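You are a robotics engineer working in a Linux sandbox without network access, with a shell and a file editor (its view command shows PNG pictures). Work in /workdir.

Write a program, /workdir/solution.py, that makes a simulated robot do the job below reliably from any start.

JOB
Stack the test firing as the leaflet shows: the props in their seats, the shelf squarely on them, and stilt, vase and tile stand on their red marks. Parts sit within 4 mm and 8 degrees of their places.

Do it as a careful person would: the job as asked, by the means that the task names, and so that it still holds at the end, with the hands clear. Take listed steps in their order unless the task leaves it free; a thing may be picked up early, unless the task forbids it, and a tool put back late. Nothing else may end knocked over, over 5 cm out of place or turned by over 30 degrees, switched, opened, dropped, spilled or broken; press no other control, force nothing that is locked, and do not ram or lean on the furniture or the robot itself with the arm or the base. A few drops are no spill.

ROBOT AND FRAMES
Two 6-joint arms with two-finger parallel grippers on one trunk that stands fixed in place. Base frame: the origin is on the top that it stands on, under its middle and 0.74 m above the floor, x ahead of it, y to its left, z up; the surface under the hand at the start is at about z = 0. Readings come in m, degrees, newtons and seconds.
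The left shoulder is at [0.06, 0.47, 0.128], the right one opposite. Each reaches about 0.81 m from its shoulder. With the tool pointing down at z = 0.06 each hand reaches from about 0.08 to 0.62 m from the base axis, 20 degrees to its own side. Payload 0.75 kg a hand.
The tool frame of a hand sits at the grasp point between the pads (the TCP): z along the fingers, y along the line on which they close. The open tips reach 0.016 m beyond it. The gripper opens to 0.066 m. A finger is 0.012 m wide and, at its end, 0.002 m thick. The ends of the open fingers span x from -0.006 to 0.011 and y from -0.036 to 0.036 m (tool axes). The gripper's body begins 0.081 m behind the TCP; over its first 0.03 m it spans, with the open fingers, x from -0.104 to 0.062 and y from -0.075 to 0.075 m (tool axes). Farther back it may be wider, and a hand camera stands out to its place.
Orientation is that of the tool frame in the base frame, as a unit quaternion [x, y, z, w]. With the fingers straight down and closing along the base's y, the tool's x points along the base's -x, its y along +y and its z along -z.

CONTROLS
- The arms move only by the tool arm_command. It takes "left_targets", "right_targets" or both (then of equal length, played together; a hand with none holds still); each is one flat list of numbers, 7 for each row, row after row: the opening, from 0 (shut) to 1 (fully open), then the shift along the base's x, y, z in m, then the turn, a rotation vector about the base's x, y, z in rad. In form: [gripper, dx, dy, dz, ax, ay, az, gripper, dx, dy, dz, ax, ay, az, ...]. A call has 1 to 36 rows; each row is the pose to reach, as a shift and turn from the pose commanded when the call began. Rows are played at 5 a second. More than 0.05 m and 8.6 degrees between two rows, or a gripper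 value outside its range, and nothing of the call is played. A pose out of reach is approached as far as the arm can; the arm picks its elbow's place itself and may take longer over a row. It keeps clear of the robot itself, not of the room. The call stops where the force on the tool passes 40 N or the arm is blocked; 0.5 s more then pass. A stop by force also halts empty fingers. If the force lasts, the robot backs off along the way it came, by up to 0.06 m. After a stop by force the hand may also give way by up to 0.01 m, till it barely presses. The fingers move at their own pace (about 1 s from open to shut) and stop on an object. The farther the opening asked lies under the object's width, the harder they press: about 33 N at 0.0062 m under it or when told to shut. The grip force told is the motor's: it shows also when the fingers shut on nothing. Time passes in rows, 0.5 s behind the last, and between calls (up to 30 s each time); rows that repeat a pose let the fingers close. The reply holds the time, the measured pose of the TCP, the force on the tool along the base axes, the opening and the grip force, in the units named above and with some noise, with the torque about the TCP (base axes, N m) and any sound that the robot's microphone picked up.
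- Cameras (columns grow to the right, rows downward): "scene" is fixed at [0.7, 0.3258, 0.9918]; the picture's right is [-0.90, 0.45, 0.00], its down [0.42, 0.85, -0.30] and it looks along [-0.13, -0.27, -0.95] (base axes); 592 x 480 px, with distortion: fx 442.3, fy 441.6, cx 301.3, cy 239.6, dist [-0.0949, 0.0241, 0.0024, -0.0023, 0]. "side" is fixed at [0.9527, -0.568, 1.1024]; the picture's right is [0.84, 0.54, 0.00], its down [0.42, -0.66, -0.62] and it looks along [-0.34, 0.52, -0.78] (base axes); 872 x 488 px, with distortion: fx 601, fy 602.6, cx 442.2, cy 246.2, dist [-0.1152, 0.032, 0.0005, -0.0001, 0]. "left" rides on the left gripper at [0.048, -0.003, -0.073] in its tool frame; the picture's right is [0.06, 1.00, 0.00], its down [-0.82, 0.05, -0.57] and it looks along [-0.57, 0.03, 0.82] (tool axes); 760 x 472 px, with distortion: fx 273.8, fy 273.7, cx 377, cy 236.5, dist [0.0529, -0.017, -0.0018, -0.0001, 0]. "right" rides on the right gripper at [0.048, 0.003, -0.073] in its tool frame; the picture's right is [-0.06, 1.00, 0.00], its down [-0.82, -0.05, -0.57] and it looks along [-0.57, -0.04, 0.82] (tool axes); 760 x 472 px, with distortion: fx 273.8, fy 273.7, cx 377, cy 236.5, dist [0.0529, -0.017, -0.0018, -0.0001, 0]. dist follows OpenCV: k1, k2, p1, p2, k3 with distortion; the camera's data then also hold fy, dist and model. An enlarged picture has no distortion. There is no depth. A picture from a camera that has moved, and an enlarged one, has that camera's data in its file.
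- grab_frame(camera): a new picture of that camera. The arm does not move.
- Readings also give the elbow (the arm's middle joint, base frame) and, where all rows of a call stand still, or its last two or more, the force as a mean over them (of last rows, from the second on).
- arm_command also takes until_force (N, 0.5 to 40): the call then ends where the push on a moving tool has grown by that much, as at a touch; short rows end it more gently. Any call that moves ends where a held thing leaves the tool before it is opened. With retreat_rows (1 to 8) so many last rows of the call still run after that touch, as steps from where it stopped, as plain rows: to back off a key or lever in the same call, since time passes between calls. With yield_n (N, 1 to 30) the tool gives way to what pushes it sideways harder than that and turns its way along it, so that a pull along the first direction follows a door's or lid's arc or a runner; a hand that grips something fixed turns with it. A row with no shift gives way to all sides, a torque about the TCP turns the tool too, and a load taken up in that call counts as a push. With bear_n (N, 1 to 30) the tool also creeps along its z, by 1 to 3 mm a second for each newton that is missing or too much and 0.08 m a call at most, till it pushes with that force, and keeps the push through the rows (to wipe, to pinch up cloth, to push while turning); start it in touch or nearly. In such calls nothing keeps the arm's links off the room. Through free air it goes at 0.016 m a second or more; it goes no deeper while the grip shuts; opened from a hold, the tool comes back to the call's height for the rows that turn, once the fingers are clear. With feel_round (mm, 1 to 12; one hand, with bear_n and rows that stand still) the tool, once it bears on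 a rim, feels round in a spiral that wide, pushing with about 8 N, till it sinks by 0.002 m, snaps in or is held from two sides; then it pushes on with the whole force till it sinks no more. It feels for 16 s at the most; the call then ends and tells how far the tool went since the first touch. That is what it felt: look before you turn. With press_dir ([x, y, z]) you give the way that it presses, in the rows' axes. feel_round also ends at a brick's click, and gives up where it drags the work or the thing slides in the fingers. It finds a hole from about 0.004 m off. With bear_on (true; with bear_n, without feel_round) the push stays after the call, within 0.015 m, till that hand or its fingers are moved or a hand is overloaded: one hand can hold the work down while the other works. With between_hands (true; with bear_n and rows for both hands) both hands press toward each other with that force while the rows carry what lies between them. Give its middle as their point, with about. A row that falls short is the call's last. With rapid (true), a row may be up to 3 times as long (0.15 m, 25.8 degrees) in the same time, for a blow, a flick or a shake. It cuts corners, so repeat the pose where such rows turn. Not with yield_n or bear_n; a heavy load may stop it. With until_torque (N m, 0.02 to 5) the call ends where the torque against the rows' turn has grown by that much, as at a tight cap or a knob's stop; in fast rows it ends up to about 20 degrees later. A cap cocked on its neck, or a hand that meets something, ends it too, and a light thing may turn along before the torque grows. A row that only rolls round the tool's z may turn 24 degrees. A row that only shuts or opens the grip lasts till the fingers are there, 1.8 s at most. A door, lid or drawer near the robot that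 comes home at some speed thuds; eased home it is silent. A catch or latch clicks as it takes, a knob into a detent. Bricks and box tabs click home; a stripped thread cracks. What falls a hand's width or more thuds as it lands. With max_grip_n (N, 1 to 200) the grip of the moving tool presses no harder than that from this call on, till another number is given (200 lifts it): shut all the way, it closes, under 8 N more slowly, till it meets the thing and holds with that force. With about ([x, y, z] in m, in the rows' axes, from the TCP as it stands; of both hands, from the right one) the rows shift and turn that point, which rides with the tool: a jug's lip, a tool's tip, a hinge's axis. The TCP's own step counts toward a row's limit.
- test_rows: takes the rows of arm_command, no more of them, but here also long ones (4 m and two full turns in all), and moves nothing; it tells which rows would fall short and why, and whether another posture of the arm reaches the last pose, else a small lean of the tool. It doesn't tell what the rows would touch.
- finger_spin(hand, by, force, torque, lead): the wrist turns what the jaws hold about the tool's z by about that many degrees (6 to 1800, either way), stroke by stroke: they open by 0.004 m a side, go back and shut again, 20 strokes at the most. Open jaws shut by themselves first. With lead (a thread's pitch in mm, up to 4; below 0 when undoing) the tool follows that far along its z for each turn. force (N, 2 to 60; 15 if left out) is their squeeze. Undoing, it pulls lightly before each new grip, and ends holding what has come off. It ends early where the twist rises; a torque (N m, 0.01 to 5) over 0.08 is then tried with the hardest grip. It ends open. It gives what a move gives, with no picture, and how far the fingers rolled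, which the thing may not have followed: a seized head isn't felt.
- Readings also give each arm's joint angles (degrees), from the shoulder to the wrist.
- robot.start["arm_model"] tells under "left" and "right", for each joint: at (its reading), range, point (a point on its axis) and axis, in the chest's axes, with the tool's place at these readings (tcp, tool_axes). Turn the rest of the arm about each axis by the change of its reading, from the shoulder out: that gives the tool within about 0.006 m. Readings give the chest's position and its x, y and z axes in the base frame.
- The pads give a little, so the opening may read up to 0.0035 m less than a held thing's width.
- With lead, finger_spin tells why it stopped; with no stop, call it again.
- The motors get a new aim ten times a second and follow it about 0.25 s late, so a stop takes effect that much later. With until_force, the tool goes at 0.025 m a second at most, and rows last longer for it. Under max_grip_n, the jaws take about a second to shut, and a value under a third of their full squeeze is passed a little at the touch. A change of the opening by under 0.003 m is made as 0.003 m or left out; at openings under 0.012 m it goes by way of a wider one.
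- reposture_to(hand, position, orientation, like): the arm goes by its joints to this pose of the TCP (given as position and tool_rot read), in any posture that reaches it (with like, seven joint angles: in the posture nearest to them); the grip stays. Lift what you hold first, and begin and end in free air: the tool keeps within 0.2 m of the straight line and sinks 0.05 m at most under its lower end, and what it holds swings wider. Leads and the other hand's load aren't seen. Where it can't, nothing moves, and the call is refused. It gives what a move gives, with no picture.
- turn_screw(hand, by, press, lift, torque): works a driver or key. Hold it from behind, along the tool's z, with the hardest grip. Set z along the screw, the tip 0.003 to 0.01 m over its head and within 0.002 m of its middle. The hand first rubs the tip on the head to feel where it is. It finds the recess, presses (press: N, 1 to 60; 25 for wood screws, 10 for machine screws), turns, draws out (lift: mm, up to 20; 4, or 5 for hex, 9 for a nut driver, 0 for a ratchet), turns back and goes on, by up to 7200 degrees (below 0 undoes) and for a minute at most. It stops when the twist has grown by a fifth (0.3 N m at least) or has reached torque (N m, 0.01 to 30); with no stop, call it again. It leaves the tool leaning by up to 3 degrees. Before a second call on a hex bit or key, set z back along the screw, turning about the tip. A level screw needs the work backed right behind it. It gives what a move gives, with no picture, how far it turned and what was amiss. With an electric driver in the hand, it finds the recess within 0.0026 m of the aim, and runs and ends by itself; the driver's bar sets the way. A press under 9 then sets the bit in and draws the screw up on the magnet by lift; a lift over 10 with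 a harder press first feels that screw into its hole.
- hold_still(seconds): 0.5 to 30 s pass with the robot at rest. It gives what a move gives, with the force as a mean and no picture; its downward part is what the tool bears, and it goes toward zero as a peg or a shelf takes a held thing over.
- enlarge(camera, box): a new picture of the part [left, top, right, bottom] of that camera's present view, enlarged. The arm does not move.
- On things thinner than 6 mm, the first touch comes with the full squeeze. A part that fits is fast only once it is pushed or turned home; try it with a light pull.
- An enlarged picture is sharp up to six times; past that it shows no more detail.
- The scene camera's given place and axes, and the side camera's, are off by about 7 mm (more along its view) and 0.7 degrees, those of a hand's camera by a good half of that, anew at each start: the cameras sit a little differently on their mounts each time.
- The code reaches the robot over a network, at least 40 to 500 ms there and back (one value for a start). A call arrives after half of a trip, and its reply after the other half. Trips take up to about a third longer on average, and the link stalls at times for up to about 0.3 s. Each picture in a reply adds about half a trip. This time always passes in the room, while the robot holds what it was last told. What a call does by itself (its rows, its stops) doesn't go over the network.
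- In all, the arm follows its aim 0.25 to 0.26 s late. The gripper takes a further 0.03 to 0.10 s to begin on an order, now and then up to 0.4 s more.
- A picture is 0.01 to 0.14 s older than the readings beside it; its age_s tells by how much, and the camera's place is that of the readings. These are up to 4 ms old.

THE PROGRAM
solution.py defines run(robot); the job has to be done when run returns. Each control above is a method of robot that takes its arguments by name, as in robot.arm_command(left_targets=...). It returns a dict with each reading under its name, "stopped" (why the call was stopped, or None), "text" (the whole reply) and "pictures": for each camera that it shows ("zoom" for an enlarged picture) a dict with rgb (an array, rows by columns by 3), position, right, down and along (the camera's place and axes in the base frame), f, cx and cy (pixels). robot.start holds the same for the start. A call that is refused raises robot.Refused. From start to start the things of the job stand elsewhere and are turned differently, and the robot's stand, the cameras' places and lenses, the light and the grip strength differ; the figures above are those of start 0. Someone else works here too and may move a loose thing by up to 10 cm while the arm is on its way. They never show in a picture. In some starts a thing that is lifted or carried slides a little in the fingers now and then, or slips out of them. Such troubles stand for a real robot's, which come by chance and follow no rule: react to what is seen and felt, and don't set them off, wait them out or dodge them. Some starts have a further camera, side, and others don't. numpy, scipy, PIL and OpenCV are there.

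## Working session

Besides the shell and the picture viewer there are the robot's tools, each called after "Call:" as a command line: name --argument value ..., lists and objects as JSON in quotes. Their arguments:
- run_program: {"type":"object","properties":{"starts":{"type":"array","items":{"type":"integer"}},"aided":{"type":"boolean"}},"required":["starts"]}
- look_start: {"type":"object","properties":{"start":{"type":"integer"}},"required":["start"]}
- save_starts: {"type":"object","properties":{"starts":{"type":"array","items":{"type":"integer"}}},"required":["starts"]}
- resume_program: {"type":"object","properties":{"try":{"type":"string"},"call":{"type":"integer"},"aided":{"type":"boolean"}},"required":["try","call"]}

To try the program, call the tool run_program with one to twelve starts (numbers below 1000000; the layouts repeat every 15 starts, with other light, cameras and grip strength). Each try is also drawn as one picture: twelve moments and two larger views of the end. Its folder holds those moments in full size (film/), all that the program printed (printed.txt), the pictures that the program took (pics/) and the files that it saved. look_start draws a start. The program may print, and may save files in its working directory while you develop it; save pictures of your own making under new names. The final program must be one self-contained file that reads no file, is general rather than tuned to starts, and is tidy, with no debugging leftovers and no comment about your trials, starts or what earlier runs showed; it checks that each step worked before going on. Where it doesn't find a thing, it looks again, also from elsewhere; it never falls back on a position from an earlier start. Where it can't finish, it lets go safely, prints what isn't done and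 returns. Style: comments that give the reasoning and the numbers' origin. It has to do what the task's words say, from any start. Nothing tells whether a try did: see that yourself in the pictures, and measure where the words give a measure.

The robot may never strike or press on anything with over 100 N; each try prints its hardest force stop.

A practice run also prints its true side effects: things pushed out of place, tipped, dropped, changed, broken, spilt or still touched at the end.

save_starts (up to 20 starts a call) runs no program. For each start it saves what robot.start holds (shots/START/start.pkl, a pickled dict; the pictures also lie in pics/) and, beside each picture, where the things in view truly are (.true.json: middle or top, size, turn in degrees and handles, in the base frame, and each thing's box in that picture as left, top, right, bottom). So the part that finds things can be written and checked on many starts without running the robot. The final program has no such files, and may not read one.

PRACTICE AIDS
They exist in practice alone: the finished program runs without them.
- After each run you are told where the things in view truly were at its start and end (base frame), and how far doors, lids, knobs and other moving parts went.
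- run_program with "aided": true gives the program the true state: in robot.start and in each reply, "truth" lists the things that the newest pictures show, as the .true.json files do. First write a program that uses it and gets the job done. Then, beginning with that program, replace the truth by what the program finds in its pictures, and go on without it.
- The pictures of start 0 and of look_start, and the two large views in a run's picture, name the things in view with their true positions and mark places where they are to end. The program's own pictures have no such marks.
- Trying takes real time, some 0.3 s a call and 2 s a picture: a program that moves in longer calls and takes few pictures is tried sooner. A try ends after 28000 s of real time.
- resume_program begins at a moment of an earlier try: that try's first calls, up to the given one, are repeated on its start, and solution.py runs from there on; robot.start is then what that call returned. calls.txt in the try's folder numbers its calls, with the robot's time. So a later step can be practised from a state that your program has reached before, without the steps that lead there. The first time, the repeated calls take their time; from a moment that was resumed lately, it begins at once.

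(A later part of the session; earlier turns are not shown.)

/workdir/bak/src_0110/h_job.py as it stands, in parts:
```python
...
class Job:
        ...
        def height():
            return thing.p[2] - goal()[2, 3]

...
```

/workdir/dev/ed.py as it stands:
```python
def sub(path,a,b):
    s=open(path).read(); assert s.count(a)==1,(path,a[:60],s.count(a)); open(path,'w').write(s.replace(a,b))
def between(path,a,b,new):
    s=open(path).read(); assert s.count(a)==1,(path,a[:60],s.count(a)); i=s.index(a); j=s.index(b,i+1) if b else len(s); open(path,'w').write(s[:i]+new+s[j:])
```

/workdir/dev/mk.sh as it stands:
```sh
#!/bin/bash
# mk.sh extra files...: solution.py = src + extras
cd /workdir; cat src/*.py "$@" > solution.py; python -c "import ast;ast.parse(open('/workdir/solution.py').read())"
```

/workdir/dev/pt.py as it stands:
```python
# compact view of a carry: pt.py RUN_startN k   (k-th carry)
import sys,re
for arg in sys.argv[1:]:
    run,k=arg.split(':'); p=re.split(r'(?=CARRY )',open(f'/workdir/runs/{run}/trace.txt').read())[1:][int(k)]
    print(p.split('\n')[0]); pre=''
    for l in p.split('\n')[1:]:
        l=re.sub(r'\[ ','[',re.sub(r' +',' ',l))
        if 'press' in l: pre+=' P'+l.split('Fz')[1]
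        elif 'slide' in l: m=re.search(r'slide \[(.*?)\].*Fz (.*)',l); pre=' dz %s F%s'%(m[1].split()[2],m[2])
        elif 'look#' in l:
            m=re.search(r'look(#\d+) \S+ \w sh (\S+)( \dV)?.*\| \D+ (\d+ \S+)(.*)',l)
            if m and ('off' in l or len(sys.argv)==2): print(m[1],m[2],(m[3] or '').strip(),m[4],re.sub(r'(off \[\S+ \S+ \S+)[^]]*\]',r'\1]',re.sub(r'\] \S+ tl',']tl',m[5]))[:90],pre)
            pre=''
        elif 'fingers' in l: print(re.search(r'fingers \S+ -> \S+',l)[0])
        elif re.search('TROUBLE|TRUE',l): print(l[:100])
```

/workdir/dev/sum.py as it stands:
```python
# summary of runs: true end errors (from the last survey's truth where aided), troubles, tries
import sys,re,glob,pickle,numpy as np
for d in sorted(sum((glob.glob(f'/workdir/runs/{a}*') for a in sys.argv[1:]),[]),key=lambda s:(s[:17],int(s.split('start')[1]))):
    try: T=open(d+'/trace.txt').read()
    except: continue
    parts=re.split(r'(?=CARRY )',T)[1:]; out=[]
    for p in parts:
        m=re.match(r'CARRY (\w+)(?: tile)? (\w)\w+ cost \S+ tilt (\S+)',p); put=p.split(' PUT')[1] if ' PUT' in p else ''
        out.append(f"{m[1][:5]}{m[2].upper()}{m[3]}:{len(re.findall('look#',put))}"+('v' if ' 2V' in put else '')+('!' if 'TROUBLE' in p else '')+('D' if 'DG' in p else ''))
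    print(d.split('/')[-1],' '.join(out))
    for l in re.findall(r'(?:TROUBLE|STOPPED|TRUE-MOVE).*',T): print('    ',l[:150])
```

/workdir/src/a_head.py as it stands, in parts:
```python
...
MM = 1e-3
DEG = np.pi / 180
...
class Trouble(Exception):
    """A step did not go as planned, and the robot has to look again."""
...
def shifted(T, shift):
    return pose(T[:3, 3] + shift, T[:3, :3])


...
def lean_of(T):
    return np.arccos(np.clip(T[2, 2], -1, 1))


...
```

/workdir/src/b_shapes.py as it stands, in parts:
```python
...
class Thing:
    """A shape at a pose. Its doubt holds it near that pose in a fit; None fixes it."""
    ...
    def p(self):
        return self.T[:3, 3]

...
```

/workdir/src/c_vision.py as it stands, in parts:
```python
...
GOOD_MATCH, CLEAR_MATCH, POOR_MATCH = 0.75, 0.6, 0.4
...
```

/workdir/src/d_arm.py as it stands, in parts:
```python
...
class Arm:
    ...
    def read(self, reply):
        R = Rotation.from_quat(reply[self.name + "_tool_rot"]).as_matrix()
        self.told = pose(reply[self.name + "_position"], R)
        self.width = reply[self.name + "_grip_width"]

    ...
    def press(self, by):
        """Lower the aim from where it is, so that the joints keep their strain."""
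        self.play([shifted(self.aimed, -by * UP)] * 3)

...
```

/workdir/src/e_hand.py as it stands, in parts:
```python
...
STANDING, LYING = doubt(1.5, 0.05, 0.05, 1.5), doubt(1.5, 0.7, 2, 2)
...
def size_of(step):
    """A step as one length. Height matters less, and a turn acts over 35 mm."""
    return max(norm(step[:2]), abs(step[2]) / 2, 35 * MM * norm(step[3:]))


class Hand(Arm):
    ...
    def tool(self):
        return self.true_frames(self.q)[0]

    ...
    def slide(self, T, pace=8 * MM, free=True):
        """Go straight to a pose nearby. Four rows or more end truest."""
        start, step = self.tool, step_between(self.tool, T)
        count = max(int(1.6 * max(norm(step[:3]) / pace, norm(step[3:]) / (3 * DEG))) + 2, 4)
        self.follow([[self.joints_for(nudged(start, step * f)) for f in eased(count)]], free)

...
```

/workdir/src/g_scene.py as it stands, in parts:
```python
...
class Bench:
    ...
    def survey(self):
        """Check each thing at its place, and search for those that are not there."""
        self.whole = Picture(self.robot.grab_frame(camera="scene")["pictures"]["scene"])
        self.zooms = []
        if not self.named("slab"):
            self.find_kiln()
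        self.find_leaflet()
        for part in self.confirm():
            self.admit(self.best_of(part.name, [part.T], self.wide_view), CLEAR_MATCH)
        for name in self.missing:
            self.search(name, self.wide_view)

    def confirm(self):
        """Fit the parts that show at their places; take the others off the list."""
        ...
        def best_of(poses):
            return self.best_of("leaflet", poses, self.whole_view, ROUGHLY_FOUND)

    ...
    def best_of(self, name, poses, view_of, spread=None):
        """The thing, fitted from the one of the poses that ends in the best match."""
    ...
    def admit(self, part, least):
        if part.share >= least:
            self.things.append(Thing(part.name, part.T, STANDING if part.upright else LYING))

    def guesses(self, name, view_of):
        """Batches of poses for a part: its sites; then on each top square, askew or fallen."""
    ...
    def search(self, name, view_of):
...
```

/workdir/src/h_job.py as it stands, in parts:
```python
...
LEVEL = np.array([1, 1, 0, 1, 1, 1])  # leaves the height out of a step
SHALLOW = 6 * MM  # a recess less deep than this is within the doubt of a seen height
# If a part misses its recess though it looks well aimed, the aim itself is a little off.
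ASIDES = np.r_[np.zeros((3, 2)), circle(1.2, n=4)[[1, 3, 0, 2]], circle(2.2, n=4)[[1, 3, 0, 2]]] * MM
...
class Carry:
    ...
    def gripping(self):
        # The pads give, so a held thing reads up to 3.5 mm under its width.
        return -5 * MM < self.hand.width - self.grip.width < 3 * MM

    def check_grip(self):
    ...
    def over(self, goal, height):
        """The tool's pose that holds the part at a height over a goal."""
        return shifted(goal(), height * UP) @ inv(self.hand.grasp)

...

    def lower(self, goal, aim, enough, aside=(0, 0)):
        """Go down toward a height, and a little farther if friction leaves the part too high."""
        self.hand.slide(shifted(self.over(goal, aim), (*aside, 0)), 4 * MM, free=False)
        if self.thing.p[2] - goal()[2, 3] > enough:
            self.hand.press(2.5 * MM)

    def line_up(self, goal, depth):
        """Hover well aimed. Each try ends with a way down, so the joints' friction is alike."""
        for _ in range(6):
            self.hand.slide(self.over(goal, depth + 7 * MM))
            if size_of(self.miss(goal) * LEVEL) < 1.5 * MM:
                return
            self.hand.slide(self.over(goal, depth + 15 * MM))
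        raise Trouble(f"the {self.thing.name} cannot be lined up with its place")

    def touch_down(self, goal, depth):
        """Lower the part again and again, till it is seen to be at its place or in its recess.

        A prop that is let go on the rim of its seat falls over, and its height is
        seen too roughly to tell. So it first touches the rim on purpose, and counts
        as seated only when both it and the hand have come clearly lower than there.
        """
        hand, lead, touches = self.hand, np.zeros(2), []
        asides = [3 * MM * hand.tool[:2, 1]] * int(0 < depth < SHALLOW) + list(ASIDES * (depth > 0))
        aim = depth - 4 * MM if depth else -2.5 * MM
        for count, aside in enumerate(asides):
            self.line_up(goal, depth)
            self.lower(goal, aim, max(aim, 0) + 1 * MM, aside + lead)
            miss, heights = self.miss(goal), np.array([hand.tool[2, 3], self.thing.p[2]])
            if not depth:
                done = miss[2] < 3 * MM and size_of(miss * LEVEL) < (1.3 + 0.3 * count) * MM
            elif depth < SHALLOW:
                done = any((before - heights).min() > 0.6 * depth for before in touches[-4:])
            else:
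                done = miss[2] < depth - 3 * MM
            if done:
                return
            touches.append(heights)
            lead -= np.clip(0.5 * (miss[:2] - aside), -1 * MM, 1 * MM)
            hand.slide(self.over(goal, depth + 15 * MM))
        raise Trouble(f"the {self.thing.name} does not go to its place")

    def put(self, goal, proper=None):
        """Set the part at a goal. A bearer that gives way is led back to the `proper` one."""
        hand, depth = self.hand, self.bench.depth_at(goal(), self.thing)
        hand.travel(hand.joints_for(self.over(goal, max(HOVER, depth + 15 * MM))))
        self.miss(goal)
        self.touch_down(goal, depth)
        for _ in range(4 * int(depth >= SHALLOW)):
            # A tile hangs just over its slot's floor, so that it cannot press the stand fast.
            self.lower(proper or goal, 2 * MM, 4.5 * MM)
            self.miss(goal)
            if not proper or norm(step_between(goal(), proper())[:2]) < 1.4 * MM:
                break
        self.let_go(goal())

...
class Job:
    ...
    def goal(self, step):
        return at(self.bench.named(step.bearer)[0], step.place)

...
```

```bash
cd /workdir && cp -r src bak/src_0300 && cat dev/ed.py && python - <<'E'
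import sys; sys.path.insert(0,'dev')
from ed import *
J='src/h_job.py'
sub(J,'''        # The pads give, so a held thing reads up to 3.5 mm under its width.
        return -5 * MM < self.hand.width - self.grip.width < 3 * MM
''','''        # The pads give, and a round part that has slid is held short of its widest.
        return 0.75 * self.grip.width - 1.5 * MM < self.hand.width < self.grip.width + 3 * MM
''')
between(J,'    def lower(self, goal, aim','    def line_up','''    def lower(self, goal, aim, enough, aside=(0, 0)):
        """Go down toward a height. Press on while the part is too high and still yields."""
        hand, heights = self.hand, []
        hand.slide(shifted(self.over(goal, aim), (*aside, 0)), 4 * MM, free=False)
        for count in range(3):
            heights.append((hand.tool @ hand.grasp)[2, 3] - goal()[2, 3])
            if heights[-1] < enough or count == 2 and heights[-2] - heights[-1] < 0.5 * MM:
                return
            hand.press(2.5 * MM)

''')
between(J,'    def touch_down','    def put(','''    def touch_down(self, goal, depth):
        """Lower the part again and again, till it is seen to be at its place or in its recess.

        A prop that is let go on the rim of its seat falls over, and its height is
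        seen too roughly to tell. So it first touches the rim on purpose, and counts
        as seated only when both it and the hand have come clearly lower than there.
        """
        hand, lead, shallow = self.hand, np.zeros(2), 0 < depth < SHALLOW
        aim = -2.5 * MM if depth < SHALLOW else depth - 4 * MM

        def touch(enough, aside):
            self.lower(goal, aim, enough, aside)
            return self.miss(goal), np.array([hand.tool[2, 3], self.thing.p[2]])

        for count, aside in enumerate(ASIDES * (depth > 0)):
            if shallow and count % 4 == 0:
                _, on_rim = touch(np.inf, RIM_ASIDE * hand.tool[:2, 1])
                hand.slide(self.over(goal, depth + 15 * MM))
            self.line_up(goal, depth)
            miss, heights = touch(max(aim, 0) + 1 * MM, aside + lead)
            if shallow:
                done = miss[2] < 0.6 * depth < (on_rim - heights).min()
            elif depth:
                done = miss[2] < depth - 3 * MM
            else:
                done = miss[2] < 3 * MM and size_of(miss * LEVEL) < (1.3 + 0.3 * count) * MM
            if done:
                return
            lead -= np.clip(0.5 * (miss[:2] - aside), -1 * MM, 1 * MM)
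            hand.slide(self.over(goal, depth + 15 * MM))
        raise Trouble(f"the {self.thing.name} does not go to its place")

''')
sub(J,'''# If a part misses its recess''','''RIM_ASIDE = 7 * MM  # well beyond the 2 mm from which a prop's bevel leads it in
# If a part misses its recess''')
G='src/g_scene.py'
sub(G,'''        for part in self.confirm():
            self.admit(self.best_of(part.name, [part.T], self.wide_view), CLEAR_MATCH)
        for name in self.missing:
            self.search(name, self.wide_view)
''','''        # A part that fell may now hide another, so it is sought before the rest are checked.
        for name in self.missing:
            self.search(name, self.wide_view)
        for part in self.confirm():
            if not self.admit(self.best_of(part.name, [part.T], self.wide_view), CLEAR_MATCH):
                self.search(part.name, self.wide_view)
''')
sub(G,'''            self.things.append(Thing(part.name, part.T, STANDING if part.upright else LYING))
''','''            self.things.append(Thing(part.name, part.T, STANDING if part.upright else LYING))
        return part.share >= least
''')
E
cat dev/truth.py; cat dev/emu.py; cat dev/t28.py
```

```text
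def sub(path,a,b):
    s=open(path).read(); assert s.count(a)==1,(path,a[:60],s.count(a)); open(path,'w').write(s.replace(a,b))
def between(path,a,b,new):
    s=open(path).read(); assert s.count(a)==1,(path,a[:60],s.count(a)); i=s.index(a); j=s.index(b,i+1) if b else len(s); open(path,'w').write(s[:i]+new+s[j:])
import pickle,time
np.set_printoptions(precision=2,suppress=True,linewidth=170)
U=np.r_[[MM]*3,[DEG]*3]
NAMES={'kiln prop':'prop','crown stilt':'stilt','glazed tea bowl':'bowl','slotted kiln shelf':'shelf','glazed bud vase':'vase','tile stand':'stand','dipped test tile':'tile','test firing leaflet':'leaflet','kiln floor slab':'slab','kiln ware board':'board'}
def truth_list(r):
    t=r.get('truth'); return t['things'] if isinstance(t,dict) else t
def truth_things(r):
    W=[Thing('table',pose())]; tiles=['blue tile','green tile']
    for t in sorted(truth_list(r),key=lambda t:-t['centre'][1]):
        n=NAMES[t['name']]; T=pose((*t['centre'][:2],t['foot_top_z'][0]),rot_z((t['yaw']-90)*DEG))
        if n=='tile': n=tiles.pop(0)
        if n=='leaflet': T=T@pose((0.0965,0,0),LEAFLET_SLANT)
        W.append(Thing(n,T,None if n in('leaflet','slab','board') else STANDING))
    return W
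# a robot that replays one recorded survey: enlarge is emulated from the recorded zooms
class Emu:
    start=_start
    def __init__(s,rec): s.set(rec); s.n=0
    def set(s,rec):
        s.pic=dec(rec['pic']) if rec['pic']['rgb'].ndim<3 else rec['pic']; s.zooms=[dec(z) for z in rec['zooms']]
    def grab_frame(s,camera): return {'pictures':{camera:s.pic}}
    def enlarge(s,camera,box):
        s.n+=1; P=Picture(s.pic); l,t,r,b=box; assert 0<=l<r<=592 and 0<=t<b<=480,box
        c=P.rays(np.array([[l,(t+b)/2],[r,(t+b)/2],[(l+r)/2,t],[(l+r)/2,b]],float))
        f=592/(c[1,0]-c[0,0]); cx=-c[0,0]*f; cy=-c[2,1]*f; H=int((c[3,1]-c[2,1])*f)
        u,v=np.meshgrid(np.arange(592),np.arange(H)); R=np.dstack([(u-cx)/f,(v-cy)/f,np.ones_like(u)])
        im=cv2.remap(s.pic['rgb'],P.pixels(R).astype(np.float32),None,cv2.INTER_CUBIC,borderMode=cv2.BORDER_REPLICATE)
        for z in s.zooms:
            px=(R[...,:2]*z['f']+(z['cx'],z['cy'])).astype(np.float32); ok=((px>1)&(px<np.array(z['rgb'].shape[1::-1])-2)).all(-1)
            im[ok]=cv2.remap(z['rgb'],px,None,cv2.INTER_CUBIC)[ok]
        return {'pictures':{'zoom':dict(rgb=im,f=f,cx=cx,cy=cy,**{k:s.pic[k] for k in('position','right','down','along')})}}
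def compare(b,truth,ref):
    "errors of the loose things against the truth, in the frame of the true slab"
    M=ref@inv(b.named('slab')[0].T); out=[]
    for t in b.watched:
        if t.name in('board','slab'): continue
        T=M@t.T; ts=[x for x in truth if NAMES[x['name']]==t.name.split()[-1]]
        if not ts: continue
        if t.name=='leaflet':
            x=ts[0]; T0=pose((*x['centre'][:2],x['foot_top_z'][0]),rot_z((x['yaw']-90)*DEG))@pose((0.0965,0,0),LEAFLET_SLANT)
            out.append(f"leaf {(step_between(T0,T)/U)[[0,1,5]].round(1)}"); continue
        m=apply(T,t.shape.middle); x=min(ts,key=lambda x:norm(m-x['centre'])); d=norm(m-x['centre'])/MM
        y=wrap(yaw_of(T)-(x['yaw']-90)*DEG,t.shape.period or 1e-9)/DEG
        if d>1.5 or abs(y)>2.5: out.append(f"{t.name} {d:.1f}mm {y:.0f}deg")
    return ' | '.join(out)
# all surveys of a run, in order, with the things found anew each time from the last survey's state
exec(open('/workdir/dev/ld.py').read()); exec(open('/workdir/dev/emu.py').read())
ref=pose((.435,.09,.012)); SH=[]
_a=Bench.admit
def adm(b,part,least): SH.append((part.name,part.share,least)); _a(b,part,least)
Bench.admit=adm
for run in sys.argv[1:]:
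    S=pickle.load(open(f'/workdir/runs/{run}/scenes.pkl','rb')); e=Emu(S[0]); b=Bench(e)
    for k,rec in enumerate(S):
        e.set(rec); e.n=0; t0=time.process_time(); SH.clear()
        if k and not os.environ.get('BLIND'):
            M=b.named('slab')[0].T@inv(ref); b.things=[t for t in b.things if t.name not in PARTS]+[Thing(n,M@T,STANDING) for n,T in rec['things'] if n in PARTS]
        b.survey()
        print(run[4:],k,'cpu %.0f z%d'%(time.process_time()-t0,e.n),b.missing or '',compare(b,rec['truth'],ref),' '.join(f'{n}:{s:.2f}' for n,s,l in SH if s<0.8),flush=True)
```

```bash
cd /workdir && dev/mk.sh dev/truth.py dev/trace.py
```

```text
(no output)
```

Call:
run_program --starts '[36,25,44,38,16,19]' --aided true

```text
start 36: the program ran to its end; ended at 799 s after 425 calls; force stops 0; side effects: none; picture: runs/034_start36/film.png
truly, at the start (base frame, m): kiln prop middle [0.54, -0.205, 0.044], turned 90.0 degrees; kiln prop middle [0.528, -0.143, 0.044], turned 90.0 degrees; kiln prop middle [0.54, -0.081, 0.044], turned 90.0 degrees; crown stilt middle [0.54, 0.25, 0.019], turned 90.0 degrees; glazed tea bowl middle [0.54, 0.345, 0.03], turned 90.0 degrees; slotted kiln shelf middle [0.4, 0.325, 0.047], turned 90.0 degrees; glazed bud vase middle [0.385, -0.2, 0.047], turned 90.0 degrees; tile stand middle [0.457, -0.11, 0.021], turned 90.0 degrees; dipped test tile middle [0.37, -0.06, 0.042], turned 90.0 degrees; dipped test tile middle [0.37, -0.12, 0.042], turned 90.0 degrees; test firing leaflet middle [0.174, 0.041, 0.133], turned 85.0 degrees; kiln floor slab middle [0.435, 0.09, 0.027], turned 90.0 degrees; kiln ware board middle [0.455, 0.09, 0.021], turned 90.0 degrees
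truly, at the end (base frame, m): kiln prop middle [0.388, 0.09, 0.07], turned 13.0 degrees; kiln prop middle [0.477, 0.028, 0.07], turned 20.0 degrees; kiln prop middle [0.477, 0.151, 0.07], turned -141.0 degrees; crown stilt middle [0.454, 0.089, 0.049], turned -28.0 degrees; glazed tea bowl middle [0.455, 0.089, 0.074], turned 150.0 degrees; slotted kiln shelf middle [0.436, 0.091, 0.107], turned 90.0 degrees; glazed bud vase middle [0.399, 0.091, 0.147], turned 29.0 degrees; tile stand middle [0.477, 0.091, 0.121], turned 89.0 degrees; dipped test tile middle [0.477, 0.073, 0.142], turned 89.0 degrees; dipped test tile middle [0.477, 0.109, 0.142], turned 90.0 degrees
Looking again, since the stand is not where it was.
looks 104 real 545 cpu 106

start 25: the program ran to its end; ended at 597 s after 336 calls; force stops 0; side effects: none; picture: runs/034_start25/film.png
truly, at the start (base frame, m): kiln prop middle [0.54, -0.305, 0.044], turned 90.0 degrees; kiln prop middle [0.528, -0.243, 0.044], turned 90.0 degrees; kiln prop middle [0.54, -0.181, 0.044], turned 90.0 degrees; crown stilt middle [0.54, 0.15, 0.019], turned 90.0 degrees; glazed tea bowl middle [0.54, 0.245, 0.03], turned 90.0 degrees; slotted kiln shelf middle [0.4, 0.225, 0.047], turned 90.0 degrees; glazed bud vase middle [0.385, -0.3, 0.047], turned 90.0 degrees; tile stand middle [0.457, -0.21, 0.021], turned 90.0 degrees; dipped test tile middle [0.37, -0.16, 0.042], turned 90.0 degrees; dipped test tile middle [0.37, -0.22, 0.042], turned 90.0 degrees; test firing leaflet middle [0.186, 0.094, 0.133], turned 92.0 degrees; kiln floor slab middle [0.435, -0.01, 0.027], turned 90.0 degrees; kiln ware board middle [0.455, -0.01, 0.021], turned 90.0 degrees
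truly, at the end (base frame, m): kiln prop middle [0.54, -0.305, 0.044], turned 90.0 degrees; kiln prop middle [0.528, -0.243, 0.044], turned 90.0 degrees; kiln prop middle [0.54, -0.181, 0.044], turned 90.0 degrees; crown stilt middle [0.481, 0.185, 0.019], turned 88.0 degrees; glazed tea bowl middle [0.54, 0.245, 0.03], turned 90.0 degrees; slotted kiln shelf middle [0.402, 0.225, 0.047], turned 90.0 degrees; glazed bud vase middle [0.385, -0.3, 0.047], turned 90.0 degrees; tile stand middle [0.457, -0.21, 0.021], turned 90.0 degrees; dipped test tile middle [0.37, -0.16, 0.042], turned 90.0 degrees; dipped test tile middle [0.37, -0.22, 0.042], turned 90.0 degrees
Looking again, since the stilt is not where it was.
Not done: the stilt on the slab.
Not done: the bowl on the stilt.
Not done: the prop on the slab.
Not done: the prop on the slab.
Not done: the prop on the slab.
Not done: the shelf on the slab.
Not done: the vase on the shelf.
Not done: the stand on the shelf.
Not done: the green tile on the stand.
Not done: the blue tile on the stand.
looks 78 real 415 cpu 79

start 44: the program ran to its end; ended at 853 s after 394 calls; force stops 0; side effects: none; picture: runs/034_start44/film.png
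truly, at the start (base frame, m): kiln prop middle [0.54, -0.205, 0.044], turned 90.0 degrees; kiln prop middle [0.528, -0.143, 0.044], turned 90.0 degrees; kiln prop middle [0.54, -0.081, 0.044], turned 90.0 degrees; crown stilt middle [0.54, 0.25, 0.019], turned 90.0 degrees; glazed tea bowl middle [0.54, 0.345, 0.03], turned 90.0 degrees; slotted kiln shelf middle [0.4, 0.325, 0.047], turned 90.0 degrees; glazed bud vase middle [0.385, -0.2, 0.047], turned 90.0 degrees; tile stand middle [0.457, -0.11, 0.021], turned 90.0 degrees; dipped test tile middle [0.37, -0.06, 0.042], turned 90.0 degrees; dipped test tile middle [0.37, -0.12, 0.042], turned 90.0 degrees; test firing leaflet middle [0.193, 0.155, 0.133], turned 88.0 degrees; kiln floor slab middle [0.435, 0.09, 0.027], turned 90.0 degrees; kiln ware board middle [0.455, 0.09, 0.021], turned 90.0 degrees
truly, at the end (base frame, m): kiln prop middle [0.477, 0.028, 0.07], turned 100.0 degrees; kiln prop middle [0.389, 0.09, 0.07], turned 150.0 degrees; kiln prop middle [0.477, 0.151, 0.07], turned 51.0 degrees; crown stilt middle [0.453, 0.09, 0.049], turned -37.0 degrees; glazed tea bowl middle [0.454, 0.089, 0.074], turned 0.0 degrees; slotted kiln shelf middle [0.436, 0.089, 0.107], turned 90.0 degrees; glazed bud vase middle [0.399, 0.089, 0.147], turned 130.0 degrees; tile stand middle [0.476, 0.09, 0.121], turned 90.0 degrees; dipped test tile middle [0.475, 0.071, 0.142], turned 90.0 degrees; dipped test tile middle [0.476, 0.108, 0.142], turned 90.0 degrees; test firing leaflet middle [0.193, 0.155, 0.133], turned 88.0 degrees
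looks 98 real 538 cpu 99

start 38: the program ran to its end; ended at 2433 s after 1396 calls; force stops 0; side effects: none; picture: runs/034_start38/film.png
truly, at the start (base frame, m): kiln prop middle [0.54, -0.205, 0.044], turned 90.0 degrees; kiln prop middle [0.528, -0.143, 0.044], turned 90.0 degrees; kiln prop middle [0.54, -0.081, 0.044], turned 90.0 degrees; crown stilt middle [0.54, 0.25, 0.019], turned 90.0 degrees; glazed tea bowl middle [0.54, 0.345, 0.03], turned 90.0 degrees; slotted kiln shelf middle [0.4, 0.325, 0.047], turned 90.0 degrees; glazed bud vase middle [0.385, -0.2, 0.047], turned 90.0 degrees; tile stand middle [0.457, -0.11, 0.021], turned 90.0 degrees; dipped test tile middle [0.37, -0.06, 0.042], turned 90.0 degrees; dipped test tile middle [0.37, -0.12, 0.042], turned 90.0 degrees; test firing leaflet middle [0.164, 0.157, 0.133], turned 91.0 degrees; kiln floor slab middle [0.435, 0.09, 0.027], turned 90.0 degrees; kiln ware board middle [0.455, 0.09, 0.021], turned 90.0 degrees
truly, at the end (base frame, m): kiln prop middle [0.475, 0.026, 0.07], turned 172.0 degrees; kiln prop middle [0.387, 0.088, 0.07], turned 170.0 degrees; kiln prop middle [0.477, 0.15, 0.07], turned 57.0 degrees; crown stilt middle [0.452, 0.088, 0.049], turned -150.0 degrees; glazed tea bowl middle [0.453, 0.087, 0.074], turned 170.0 degrees; slotted kiln shelf middle [0.413, 0.324, 0.047], turned 92.0 degrees; glazed bud vase middle [0.385, -0.201, 0.047], turned 90.0 degrees; tile stand middle [0.419, 0.004, 0.079], turned 123.0 degrees; dipped test tile middle [0.37, -0.061, 0.042], turned 90.0 degrees; dipped test tile middle [0.37, -0.121, 0.042], turned 90.0 degrees; test firing leaflet middle [0.164, 0.157, 0.133], turned 91.0 degrees
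Looking again, since something held the right arm back.
Looking again, since the prop does not go to its place.
Looking again, since the prop does not go to its place.
Looking again, since the left camera does not show what was expected.
Looking again, since the left camera does not show what was expected.
Looking again, since the left camera does not show what was expected.
Looking again, since the shelf is nowhere in sight.
Looking again, since the shelf is nowhere in sight.
Looking again, since the shelf is nowhere in sight.
Looking again, since the shelf is nowhere in sight.
Looking again, since the shelf is nowhere in sight.
Looking again, since the shelf is nowhere in sight.
Looking again, since the shelf is nowhere in sight.
Not done: the shelf on the slab.
Not done: the vase on the shelf.
Not done: the stand on the shelf.
Not done: the green tile on the stand.
Not done: the blue tile on the stand.
looks 203 real 2449 cpu 1207

start 16: the program ran to its end; ended at 896 s after 515 calls; force stops 0; side effects: none; picture: runs/034_start16/film.png
truly, at the start (base frame, m): kiln prop middle [0.54, -0.205, 0.044], turned 90.0 degrees; kiln prop middle [0.528, -0.143, 0.044], turned 90.0 degrees; kiln prop middle [0.54, -0.081, 0.044], turned 90.0 degrees; crown stilt middle [0.54, 0.25, 0.019], turned 90.0 degrees; glazed tea bowl middle [0.54, 0.345, 0.03], turned 90.0 degrees; slotted kiln shelf middle [0.4, 0.325, 0.047], turned 90.0 degrees; glazed bud vase middle [0.385, -0.2, 0.047], turned 90.0 degrees; tile stand middle [0.457, -0.11, 0.021], turned 90.0 degrees; dipped test tile middle [0.37, -0.06, 0.042], turned 90.0 degrees; dipped test tile middle [0.37, -0.12, 0.042], turned 90.0 degrees; test firing leaflet middle [0.19, 0.134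, 0.133], turned 88.0 degrees; kiln floor slab middle [0.435, 0.09, 0.027], turned 90.0 degrees; kiln ware board middle [0.455, 0.09, 0.021], turned 90.0 degrees
truly, at the end (base frame, m): kiln prop middle [0.388, 0.09, 0.07], turned 99.0 degrees; kiln prop middle [0.478, 0.028, 0.07], turned 100.0 degrees; kiln prop middle [0.477, 0.152, 0.07], turned 112.0 degrees; crown stilt middle [0.453, 0.09, 0.049], turned -150.0 degrees; glazed tea bowl middle [0.453, 0.09, 0.074], turned 30.0 degrees; slotted kiln shelf middle [0.436, 0.091, 0.107], turned 90.0 degrees; glazed bud vase middle [0.399, 0.092, 0.147], turned 49.0 degrees; tile stand middle [0.476, 0.091, 0.121], turned 89.0 degrees; dipped test tile middle [0.476, 0.073, 0.142], turned 89.0 degrees; dipped test tile middle [0.476, 0.109, 0.142], turned 89.0 degrees
Looking again, since the right arm cannot reach so far.
looks 116 real 631 cpu 133

start 19: the program ran to its end; ended at 728 s after 411 calls; force stops 0; side effects: none; picture: runs/034_start19/film.png
truly, at the start (base frame, m): kiln prop middle [0.54, -0.205, 0.044], turned 90.0 degrees; kiln prop middle [0.528, -0.143, 0.044], turned 90.0 degrees; kiln prop middle [0.54, -0.081, 0.044], turned 90.0 degrees; crown stilt middle [0.54, 0.25, 0.019], turned 90.0 degrees; glazed tea bowl middle [0.54, 0.345, 0.03], turned 90.0 degrees; slotted kiln shelf middle [0.4, 0.325, 0.047], turned 90.0 degrees; glazed bud vase middle [0.385, -0.2, 0.047], turned 90.0 degrees; tile stand middle [0.457, -0.11, 0.021], turned 90.0 degrees; dipped test tile middle [0.37, -0.06, 0.042], turned 90.0 degrees; dipped test tile middle [0.37, -0.12, 0.042], turned 90.0 degrees; test firing leaflet middle [0.181, 0.018, 0.133], turned 94.0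 degrees; kiln floor slab middle [0.435, 0.09, 0.027], turned 90.0 degrees; kiln ware board middle [0.455, 0.09, 0.021], turned 90.0 degrees
truly, at the end (base frame, m): kiln prop middle [0.477, 0.028, 0.07], turned 180.0 degrees; kiln prop middle [0.388, 0.09, 0.07], turned 159.0 degrees; kiln prop middle [0.477, 0.151, 0.07], turned -130.0 degrees; crown stilt middle [0.453, 0.09, 0.049], turned -31.0 degrees; glazed tea bowl middle [0.452, 0.091, 0.074], turned -40.0 degrees; slotted kiln shelf middle [0.436, 0.091, 0.107], turned 90.0 degrees; glazed bud vase middle [0.399, 0.092, 0.147], turned 1.0 degrees; tile stand middle [0.476, 0.09, 0.121], turned 90.0 degrees; dipped test tile middle [0.476, 0.073, 0.142], turned 89.0 degrees; dipped test tile middle [0.476, 0.109, 0.142], turned 90.0 degrees
looks 101 real 502 cpu 90
```

```bash
cd /workdir && python dev/sum.py 034 | uniq -c | cut -c1-260
```

```text
      1 034_start16 stiltL-10:5v bowlL-10:7v propR-10:0! propR-20:9v propL-10:5v propR30:6v propR30:9vD shelfL10:4v vaseR40:4v standR50:7v greenR70:6v blueR60:7v
      3      TROUBLE the right arm cannot reach so far
      1      TRUE-MOVE tile stand [0.48 0.09 0.12] yaw 89.0 tilt 0 t 809
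      1 034_start19 stiltL0:4v bowlL-10:7v propR-20:4v propL0:6 propR-30:6v propR30:5 shelfL10:4v vaseR40:6v standR50:6v greenL30:5 blueR60:5v
      1 034_start25 stiltL20:0! shelfL0:4v shelfL0:4v shelfL0:4v shelfL0:4v shelfL0:4v shelfL0:4v shelfL0:4v shelfL0:4v shelfL0:4v
      1      TRUE-MOVE crown stilt [0.48 0.18 0.02] yaw 89.0 tilt 0 t 103
      1      TROUBLE the stilt is not where it was
      1 034_start36 stiltL0:6v bowlL-10:6v propR-20:0! propR20:4v propL0:6v propR-30:7v propR30:5v shelfL10:4v vaseR30:4v standR50:7v greenL30:6v blueR50:5v
      1      TROUBLE the stand is not where it was
      1      TRUE-MOVE test firing leaflet [0.17 0.04 0.13] yaw 86.0 tilt 0 t 702
      1 034_start38 stiltL0:5v bowlL-10:4v propR-20:5v propL-20:6v propR-30:5v propR90:4 propR-30:1v! propR30:33v! propR40:26v! propR30:5v shelfL-10:6v!D shelfL10:4v!D shelfL20:3v!D
      1      TRUE-MOVE kiln floor slab [0.43 0.09 0.03] yaw 90.0 tilt 0 t 45
      1      TRUE-MOVE kiln ware board [0.46 0.09 0.02] yaw 90.0 tilt 0 t 45
      1      TRUE-MOVE tile stand [ 0.46 -0.11  0.04] yaw 90.0 tilt 0 t 493
      1      TRUE-MOVE tile stand [0.43 0.02 0.1 ] yaw 134.0 tilt 90 t 501
      1      TRUE-MOVE tile stand [0.43 0.02 0.09] yaw -157.0 tilt 90 t 506
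      1      TRUE-MOVE tile stand [0.43 0.02 0.08] yaw -80.0 tilt 90 t 510
      1      TROUBLE something held the right arm back
      1      TRUE-MOVE tile stand [0.43 0.02 0.08] yaw -155.0 tilt 90 t 686
      1      TRUE-MOVE tile stand [0.43 0.02 0.08] yaw -132.0 tilt 91 t 734
      1      TRUE-MOVE tile stand [0.42 0.01 0.08] yaw -149.0 tilt 90 t 762
      1      TROUBLE the prop does not go to its place
      1      TRUE-MOVE tile stand [0.42 0.01 0.08] yaw -152.0 tilt 90 t 938
      1      TRUE-MOVE tile stand [0.42 0.01 0.08] yaw -129.0 tilt 91 t 992
      1      TRUE-MOVE tile stand [0.42 0.01 0.08] yaw -106.0 tilt 92 t 1047
      1      TRUE-MOVE tile stand [0.42 0.01 0.08] yaw -145.0 tilt 90 t 1079
      1      TROUBLE the prop does not go to its place
      6      TROUBLE the left camera does not show what was expected
      1      TRUE-MOVE slotted kiln shelf [0.41 0.32 0.05] yaw 92.0 tilt 0 t 1387
      1      TRUE-MOVE tile stand [0.42 0.   0.08] yaw -4.0 tilt 90 t 1439
      3      TROUBLE the left camera does not show what was expected
      7      TROUBLE the shelf is nowhere in sight
      1 034_start44 stiltL-10:5 bowlL-10:4v propR20:5 propL-20:5v propR30:6v propR30:5 shelfL-10:4vD vaseR40:4v standR50:4v greenR70:6v blueR60:6v
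```

```bash
cd /workdir && grep -E "SURVEY|CARRY|TROUBLE|TRUE" runs/034_start25/trace.txt | cut -c1-200 | head -40
```

```text
SURVEY#0 cpu 20 z31 missing [] new  
CARRY stilt left cost 4.1 tilt 20 w 42 call 49 t 88
  TRUE-MOVE crown stilt [0.48 0.18 0.02] yaw 89.0 tilt 0 t 103
TROUBLE the stilt is not where it was
SURVEY#1 cpu 1 z8 missing [] new ['stilt'] 
CARRY shelf left cost 0.0 tilt 0 w 24 call 65 t 114
SURVEY#2 cpu 1 z5 missing [] new [] 
CARRY shelf left cost 0.0 tilt 0 w 24 call 95 t 169
SURVEY#3 cpu 1 z5 missing [] new [] 
CARRY shelf left cost 0.0 tilt 0 w 24 call 125 t 223
SURVEY#4 cpu 1 z5 missing [] new [] 
CARRY shelf left cost 0.0 tilt 0 w 24 call 155 t 276
SURVEY#5 cpu 1 z5 missing [] new [] 
CARRY shelf left cost 0.0 tilt 0 w 24 call 186 t 331
SURVEY#6 cpu 1 z5 missing [] new [] 
CARRY shelf left cost 0.0 tilt 0 w 24 call 216 t 384
SURVEY#7 cpu 1 z5 missing [] new [] 
CARRY shelf left cost 0.0 tilt 0 w 24 call 246 t 438
SURVEY#8 cpu 1 z5 missing [] new [] 
CARRY shelf left cost 0.0 tilt 0 w 24 call 276 t 489
SURVEY#9 cpu 1 z5 missing [] new [] 
CARRY shelf left cost 0.0 tilt 0 w 24 call 306 t 541
SURVEY#10 cpu 1 z5 missing [] new [] 
```

```bash
cd /workdir && grep -E "SURVEY|CARRY|TROUBLE|TRUE" runs/034_start38/trace.txt | cut -c1-230 | sed -n 1,22p; python dev/pt.py 034_start38:4 | cut -c1-160
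```

```text
SURVEY#0 cpu 23 z31 missing ['stand'] new  
  TRUE-MOVE kiln floor slab [0.43 0.09 0.03] yaw 90.0 tilt 0 t 45
  TRUE-MOVE kiln ware board [0.46 0.09 0.02] yaw 90.0 tilt 0 t 45
CARRY stilt left cost 2.8 tilt 0 w 42 call 48 t 83
SURVEY#1 cpu 11 z28 missing ['stand'] new [] stilt[18.1  0.2]
CARRY bowl left cost 0.1 tilt -10 w 57 call 107 t 145
SURVEY#2 cpu 14 z28 missing ['stand'] new [] bowl[18.5 -0.7] stilt[18.1  0.2]
CARRY prop right cost 0.2 tilt -20 w 25 call 162 t 207
SURVEY#3 cpu 10 z28 missing ['stand'] new [] prop[-58.7 -75.8] bowl[18.5 -0.7] stilt[18.1  0.2]
CARRY prop left cost 0.2 tilt -20 w 25 call 223 t 292
SURVEY#4 cpu 11 z28 missing ['stand'] new [] prop[42.2 61.8] bowl[18.5 -0.7] stilt[18.1  0.2]
CARRY prop right cost 0.4 tilt -30 w 25 call 284 t 364
SURVEY#5 cpu 14 z28 missing ['stand'] new [] prop[-46.7  -0.4] prop[42.2 61.8] bowl[18.6 -0.7] stilt[18.1  0.2]
CARRY prop right cost 4.5 tilt 90 w 25 call 342 t 439
  TRUE-MOVE tile stand [ 0.46 -0.11  0.04] yaw 90.0 tilt 0 t 493
  TRUE-MOVE tile stand [0.43 0.02 0.1 ] yaw 134.0 tilt 90 t 501
  TRUE-MOVE tile stand [0.43 0.02 0.09] yaw -157.0 tilt 90 t 506
  TRUE-MOVE tile stand [0.43 0.02 0.08] yaw -80.0 tilt 90 t 510
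SURVEY#6 cpu 13 z28 missing ['stand'] new ['prop'] prop[-46.7  -0.4] prop[42.2 61.8] bowl[18.6 -0.7] stilt[18.1  0.2]
CARRY prop right cost 0.4 tilt -30 w 25 call 400 t 527
TROUBLE something held the right arm back
SURVEY#7 cpu 12 z28 missing ['stand'] new [] prop[-46.7  -0.4] prop[42.2 61.9] bowl[18.6 -0.7] stilt[18.1  0.2]
CARRY prop right cost 0.4 tilt -30 w 25 call 284 t 364
fingers 43 -> 43.2
#38 0.83  103 0.79  e [-0.3 0.1 -0.3]tl 0  
#39 0.83  116 0.90  e [-0.4 0.2 -0.3]tl 0   dz -14.6 F1.1
fingers 0 -> 24.6
#40 0.84  111 0.93  e [-0.3 0.1 -0.3]tl 0   dz -9.5 F2.5
#41 0.95 2V 111 0.91  e [-0.5 -0.3 -0.2]tl 0 off [-0.5 0.5 21.8]   dz 22. F-5.0
#42 0.96 2V 112 0.88  e [-0.4 -0.2 -0.7]tl 1 off [4.8 -2.8 3.3]   dz -24.3 F4.1
#43 0.95 2V 112 0.91  e [0.3 0.4 -0.3]tl 0 off [-0.7 0.5 11.7]   dz -8.3 F2.2
#44 0.96 2V 111 0.89  e [0.5 -0.1 -0.8]tl 0 off [0.7 -0.1 -0.8]   dz -14.2 F4.2
fingers 43 -> 42.6
#45 0.95  93 0.82  e [0.1 -0.4 -0.7]tl 0   dz 30.2 F0.0
```

View /workdir/runs/034_start38/film.png

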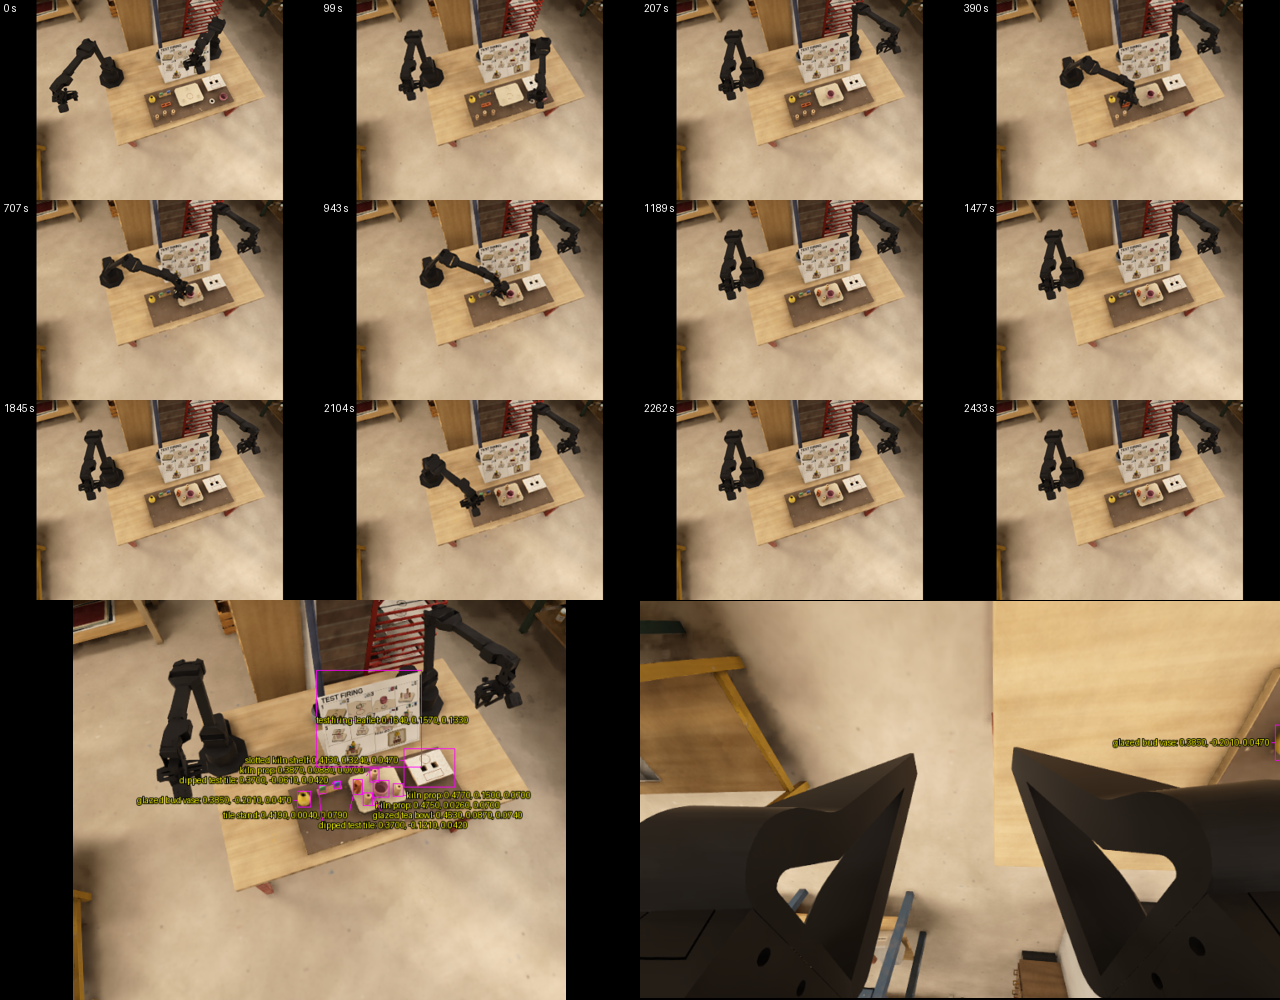

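```bash
cd /workdir && cat dev/ld.py dev/util.py | head -90; cat > dev/t40.py <<'E'
exec(open('/workdir/dev/ld.py').read()); exec(open('/workdir/dev/emu.py').read())
run=sys.argv[1]; S=pickle.load(open(f'/workdir/runs/{run}/scenes.pkl','rb')); rec=S[int(sys.argv[2])]
for n,T in rec['after']: print(n,T[:3,3].round(3),round(lean_of(T)/DEG))
E
export OMP_NUM_THREADS=1; python dev/t40.py 034_start38 0; ls runs/034_start38/pics | head -5; ls runs/034_start38/pics | wc -l
```

```text
import sys,pickle,time,json,glob,os
sys.path.insert(0,'/workdir/dev')
from util import *
for f in sorted(glob.glob('/workdir/src/*.py')): exec(compile(open(f).read(),f,'exec'))
np.set_printoptions(precision=2,suppress=True,linewidth=170)
U=np.r_[[MM]*3,[DEG]*3]
def true_world(dy=0):
    P=[('table',(.455,.09,0)),('board',(.455,.09,0)),('slab',(.435,.09,.012)),('shelf',(.4,.325,.042)),('prop',(.54,-.205,.012)),('prop',(.528,-.143,.012)),('prop',(.54,-.081,.012)),('stilt',(.54,.25,.012)),('bowl',(.54,.345,.012)),('vase',(.385,-.2,.012)),('stand',(.457,-.11,.012)),('blue tile',(.37,-.06,.017)),('green tile',(.37,-.12,.017))]
    return [Thing(n,pose(np.add(p,(0,dy,0))) if n!='table' else pose()) for n,p in P]
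def overlay(view,camera,scale=1):
    im=cv2.resize(view.picture.rgb,None,fx=scale,fy=scale,interpolation=cv2.INTER_CUBIC)
    _,px,n=view.place(camera); m=view.misses(camera) if hasattr(view,'found') else np.zeros(len(px))
    w=getattr(view,'weight',np.ones(len(px)))
    for p,mm,ww,nn in zip(px,m,w,n):
        c=(0,255,0) if abs(mm)<1.3 and ww>0.1 else ((255,0,0) if ww>0.1 else (0,120,255))
        q=((p+0.5)*scale-0.5)
        cv2.circle(im,tuple((q*16).astype(int)),14,c,-1,cv2.LINE_AA,4)
    return im
def tool_of(r,h): return pose(r[h+'_position'],Rotation.from_quat(r[h+'_tool_rot']).as_matrix())
def log(run): return {e['name']:e for e in pickle.load(open(f'/workdir/runs/{run}/log.pkl','rb'))}
exec(open('/workdir/dev/truth.py').read())
_start=pickle.load(open('/workdir/shots/3/start.pkl','rb'))
def looks(run): return pickle.load(open(f'/workdir/runs/{run}/looks.pkl','rb'))
def dec(p): return {**p,'rgb':cv2.imdecode(p['rgb'],1)[...,::-1].copy()}
def pic_of(st): return dec(st['pic'])
def rebuild(st):
    class R:
        start=_start
        def grab_frame(camera): return {'pictures':{camera:pic_of(st)}}
        def enlarge(camera,box): return {'pictures':{'zoom':dec(st['above'])}}
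    b=Bench(R); b.things=[Thing(n,T.copy(),d if d is None or d.ndim==2 else np.diag(d**2),None,r) for n,T,d,r in st['things']]; b.camera=st.get('scam'); b.whole=Picture(_start['pictures']['scene'])
    h=Hand(R,st['hand'],b); h.error,h.error_cov,h.told,h.width,h.mount,h.grasp=st['error'].copy(),st['cov'].copy(),h.forward(st['q']),st['width'],st['mount'],st['grasp']
    h.gripped=st.get('gripped',h.grasp); h.grip_share=st.get('gs',0.85)
    h.held=next((t for t in b.things if t.rides),None)
    return h
def replay(st,**k):
    h=rebuild(st); k.setdefault('from_above',st.get('above') is not None)
    return h,h.look(None if st.get('sought') is None else h.bench.things[st['sought']],**k)
def drawn(h,f,k=0,sc=2):
    v=f.views[k]; v.picture.rgb=gamma(v.picture.rgb,0.75)
    e=Edges(v,f.cameras[k],list(f.seen.values()),[f.seen[t] for t in h.bench.watched]); e.search(f.cameras[k],3)
    return overlay(e,f.cameras[k],sc)
import cv2, numpy as np, pickle
def sheet(ims,n,out,scale=1):
    H=max(i.shape[0] for i in ims);W=max(i.shape[1] for i in ims)
    ims=[cv2.copyMakeBorder(i,0,H-i.shape[0],0,W-i.shape[1],0) for i in ims]
    while len(ims)%n: ims.append(np.zeros_like(ims[0]))
    im=np.vstack([np.hstack(ims[i:i+n]) for i in range(0,len(ims),n)])
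    if scale!=1: im=cv2.resize(im,None,fx=scale,fy=scale,interpolation=cv2.INTER_AREA)
    cv2.imwrite(out,im[...,::-1])
def gamma(im,g): return (255*(im/255.)**g).astype(np.uint8)
def plot(series,W=800,H=260,title='',ylim=None,pts=False):
    im=np.full((H,W,3),255,np.uint8); cols=[(200,0,0),(0,0,220),(0,150,0),(200,120,0),(150,0,150),(0,150,150),(0,0,0)]
    X=np.concatenate([np.ravel(s[0]) for s in series]);Y=np.concatenate([np.ravel(s[1]) for s in series])
    x0,x1=X.min(),X.max(); y0,y1=ylim or (Y.min(),Y.max())
    f=lambda x,y:np.c_[45+(np.array(x)-x0)/(x1-x0+1e-12)*(W-55),H-20-(np.array(y)-y0)/(y1-y0+1e-12)*(H-40)].round().astype(np.int32)
    for y in np.linspace(y0,y1,5):
        a=f([x0,x1],[y,y]); cv2.line(im,tuple(a[0]),tuple(a[1]),(220,220,220)); cv2.putText(im,f'{y:.3g}',(0,a[0,1]),0,0.4,(0,0,0))
    for x in np.linspace(x0,x1,6):
        a=f([x],[y0]); cv2.putText(im,f'{x:.3g}',(a[0,0]-15,H-4),0,0.4,(0,0,0))
    for k,(x,y) in enumerate(series):
        P=f(x,y)
        if not pts: cv2.polylines(im,[P],False,cols[k%7],1,cv2.LINE_AA)
        for p in P: cv2.circle(im,tuple(p),2 if pts else 1,cols[k%7],-1)
    cv2.putText(im,title,(60,14),0,0.5,(0,0,0)); return im
table [0. 0. 0.] 0
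board [0.46 0.1  0.  ] 0
slab [0.44 0.1  0.01] 0
leaflet [0.26 0.16 0.  ] 61
vase [ 0.4  -0.19  0.01] 0
prop [ 0.54 -0.14  0.01] 0
prop [ 0.55 -0.07  0.01] 0
prop [ 0.47 -0.13  0.02] 90
shelf [0.41 0.33 0.04] 0
bowl [0.55 0.35 0.01] 0
green tile [ 0.38 -0.11  0.02] 0
blue tile [ 0.38 -0.05  0.02] 0
stilt [0.55 0.26 0.01] 0
000_left.json
000_left.png
000_right.json
000_right.png
000_scene.json
1900
```

```bash
cd /workdir && cat > dev/pics.py <<'E'
# a robot that replays a run's saved pictures (scene + zooms of one survey)
def load_pic(path):
    d=json.load(open(path[:-4]+'.json')); d['rgb']=cv2.imread(path)[...,::-1].copy(); return d
def survey_rec(run,k=0):
    fs=sorted(glob.glob(f'/workdir/runs/{run}/pics/*.png'),key=lambda f:int(os.path.basename(f).split('_')[0]))
    sc=[i for i,f in enumerate(fs) if f.endswith('_scene.png')][1:]
    i=sc[k]; zs=[]
    for f in fs[i+1:]:
        if 'zoom' not in f: break
        zs.append(f)
    return fs[i],zs
E
ls runs/034_start38/pics | grep png | sort -n | head -50 | tr '\n' ' '; cat runs/034_start38/pics/00[1-3]_zoom.json 2>/dev/null | head -c 900
```

```text
000_left.png 000_right.png 000_scene.png 000_side.png 004_scene.png 005_zoom.png 006_zoom.png 007_zoom.png 008_zoom.png 010_zoom.png 011_zoom.png 012_zoom.png 014_zoom.png 015_zoom.png 016_zoom.png 017_zoom.png 018_zoom.png 019_zoom.png 020_zoom.png 021_zoom.png 022_zoom.png 023_zoom.png 024_zoom.png 025_zoom.png 026_zoom.png 027_zoom.png 028_zoom.png 029_zoom.png 030_zoom.png 031_zoom.png 032_zoom.png 033_zoom.png 034_zoom.png 035_zoom.png 036_zoom.png 037_zoom.png 040_zoom.png 043_left.png 046_left.png 050_zoom.png 053_right.png 055_right.png 061_left.png 063_left.png 066_left.png 069_left.png 074_left.png 075_zoom.png 077_left.png 078_zoom.png 
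```

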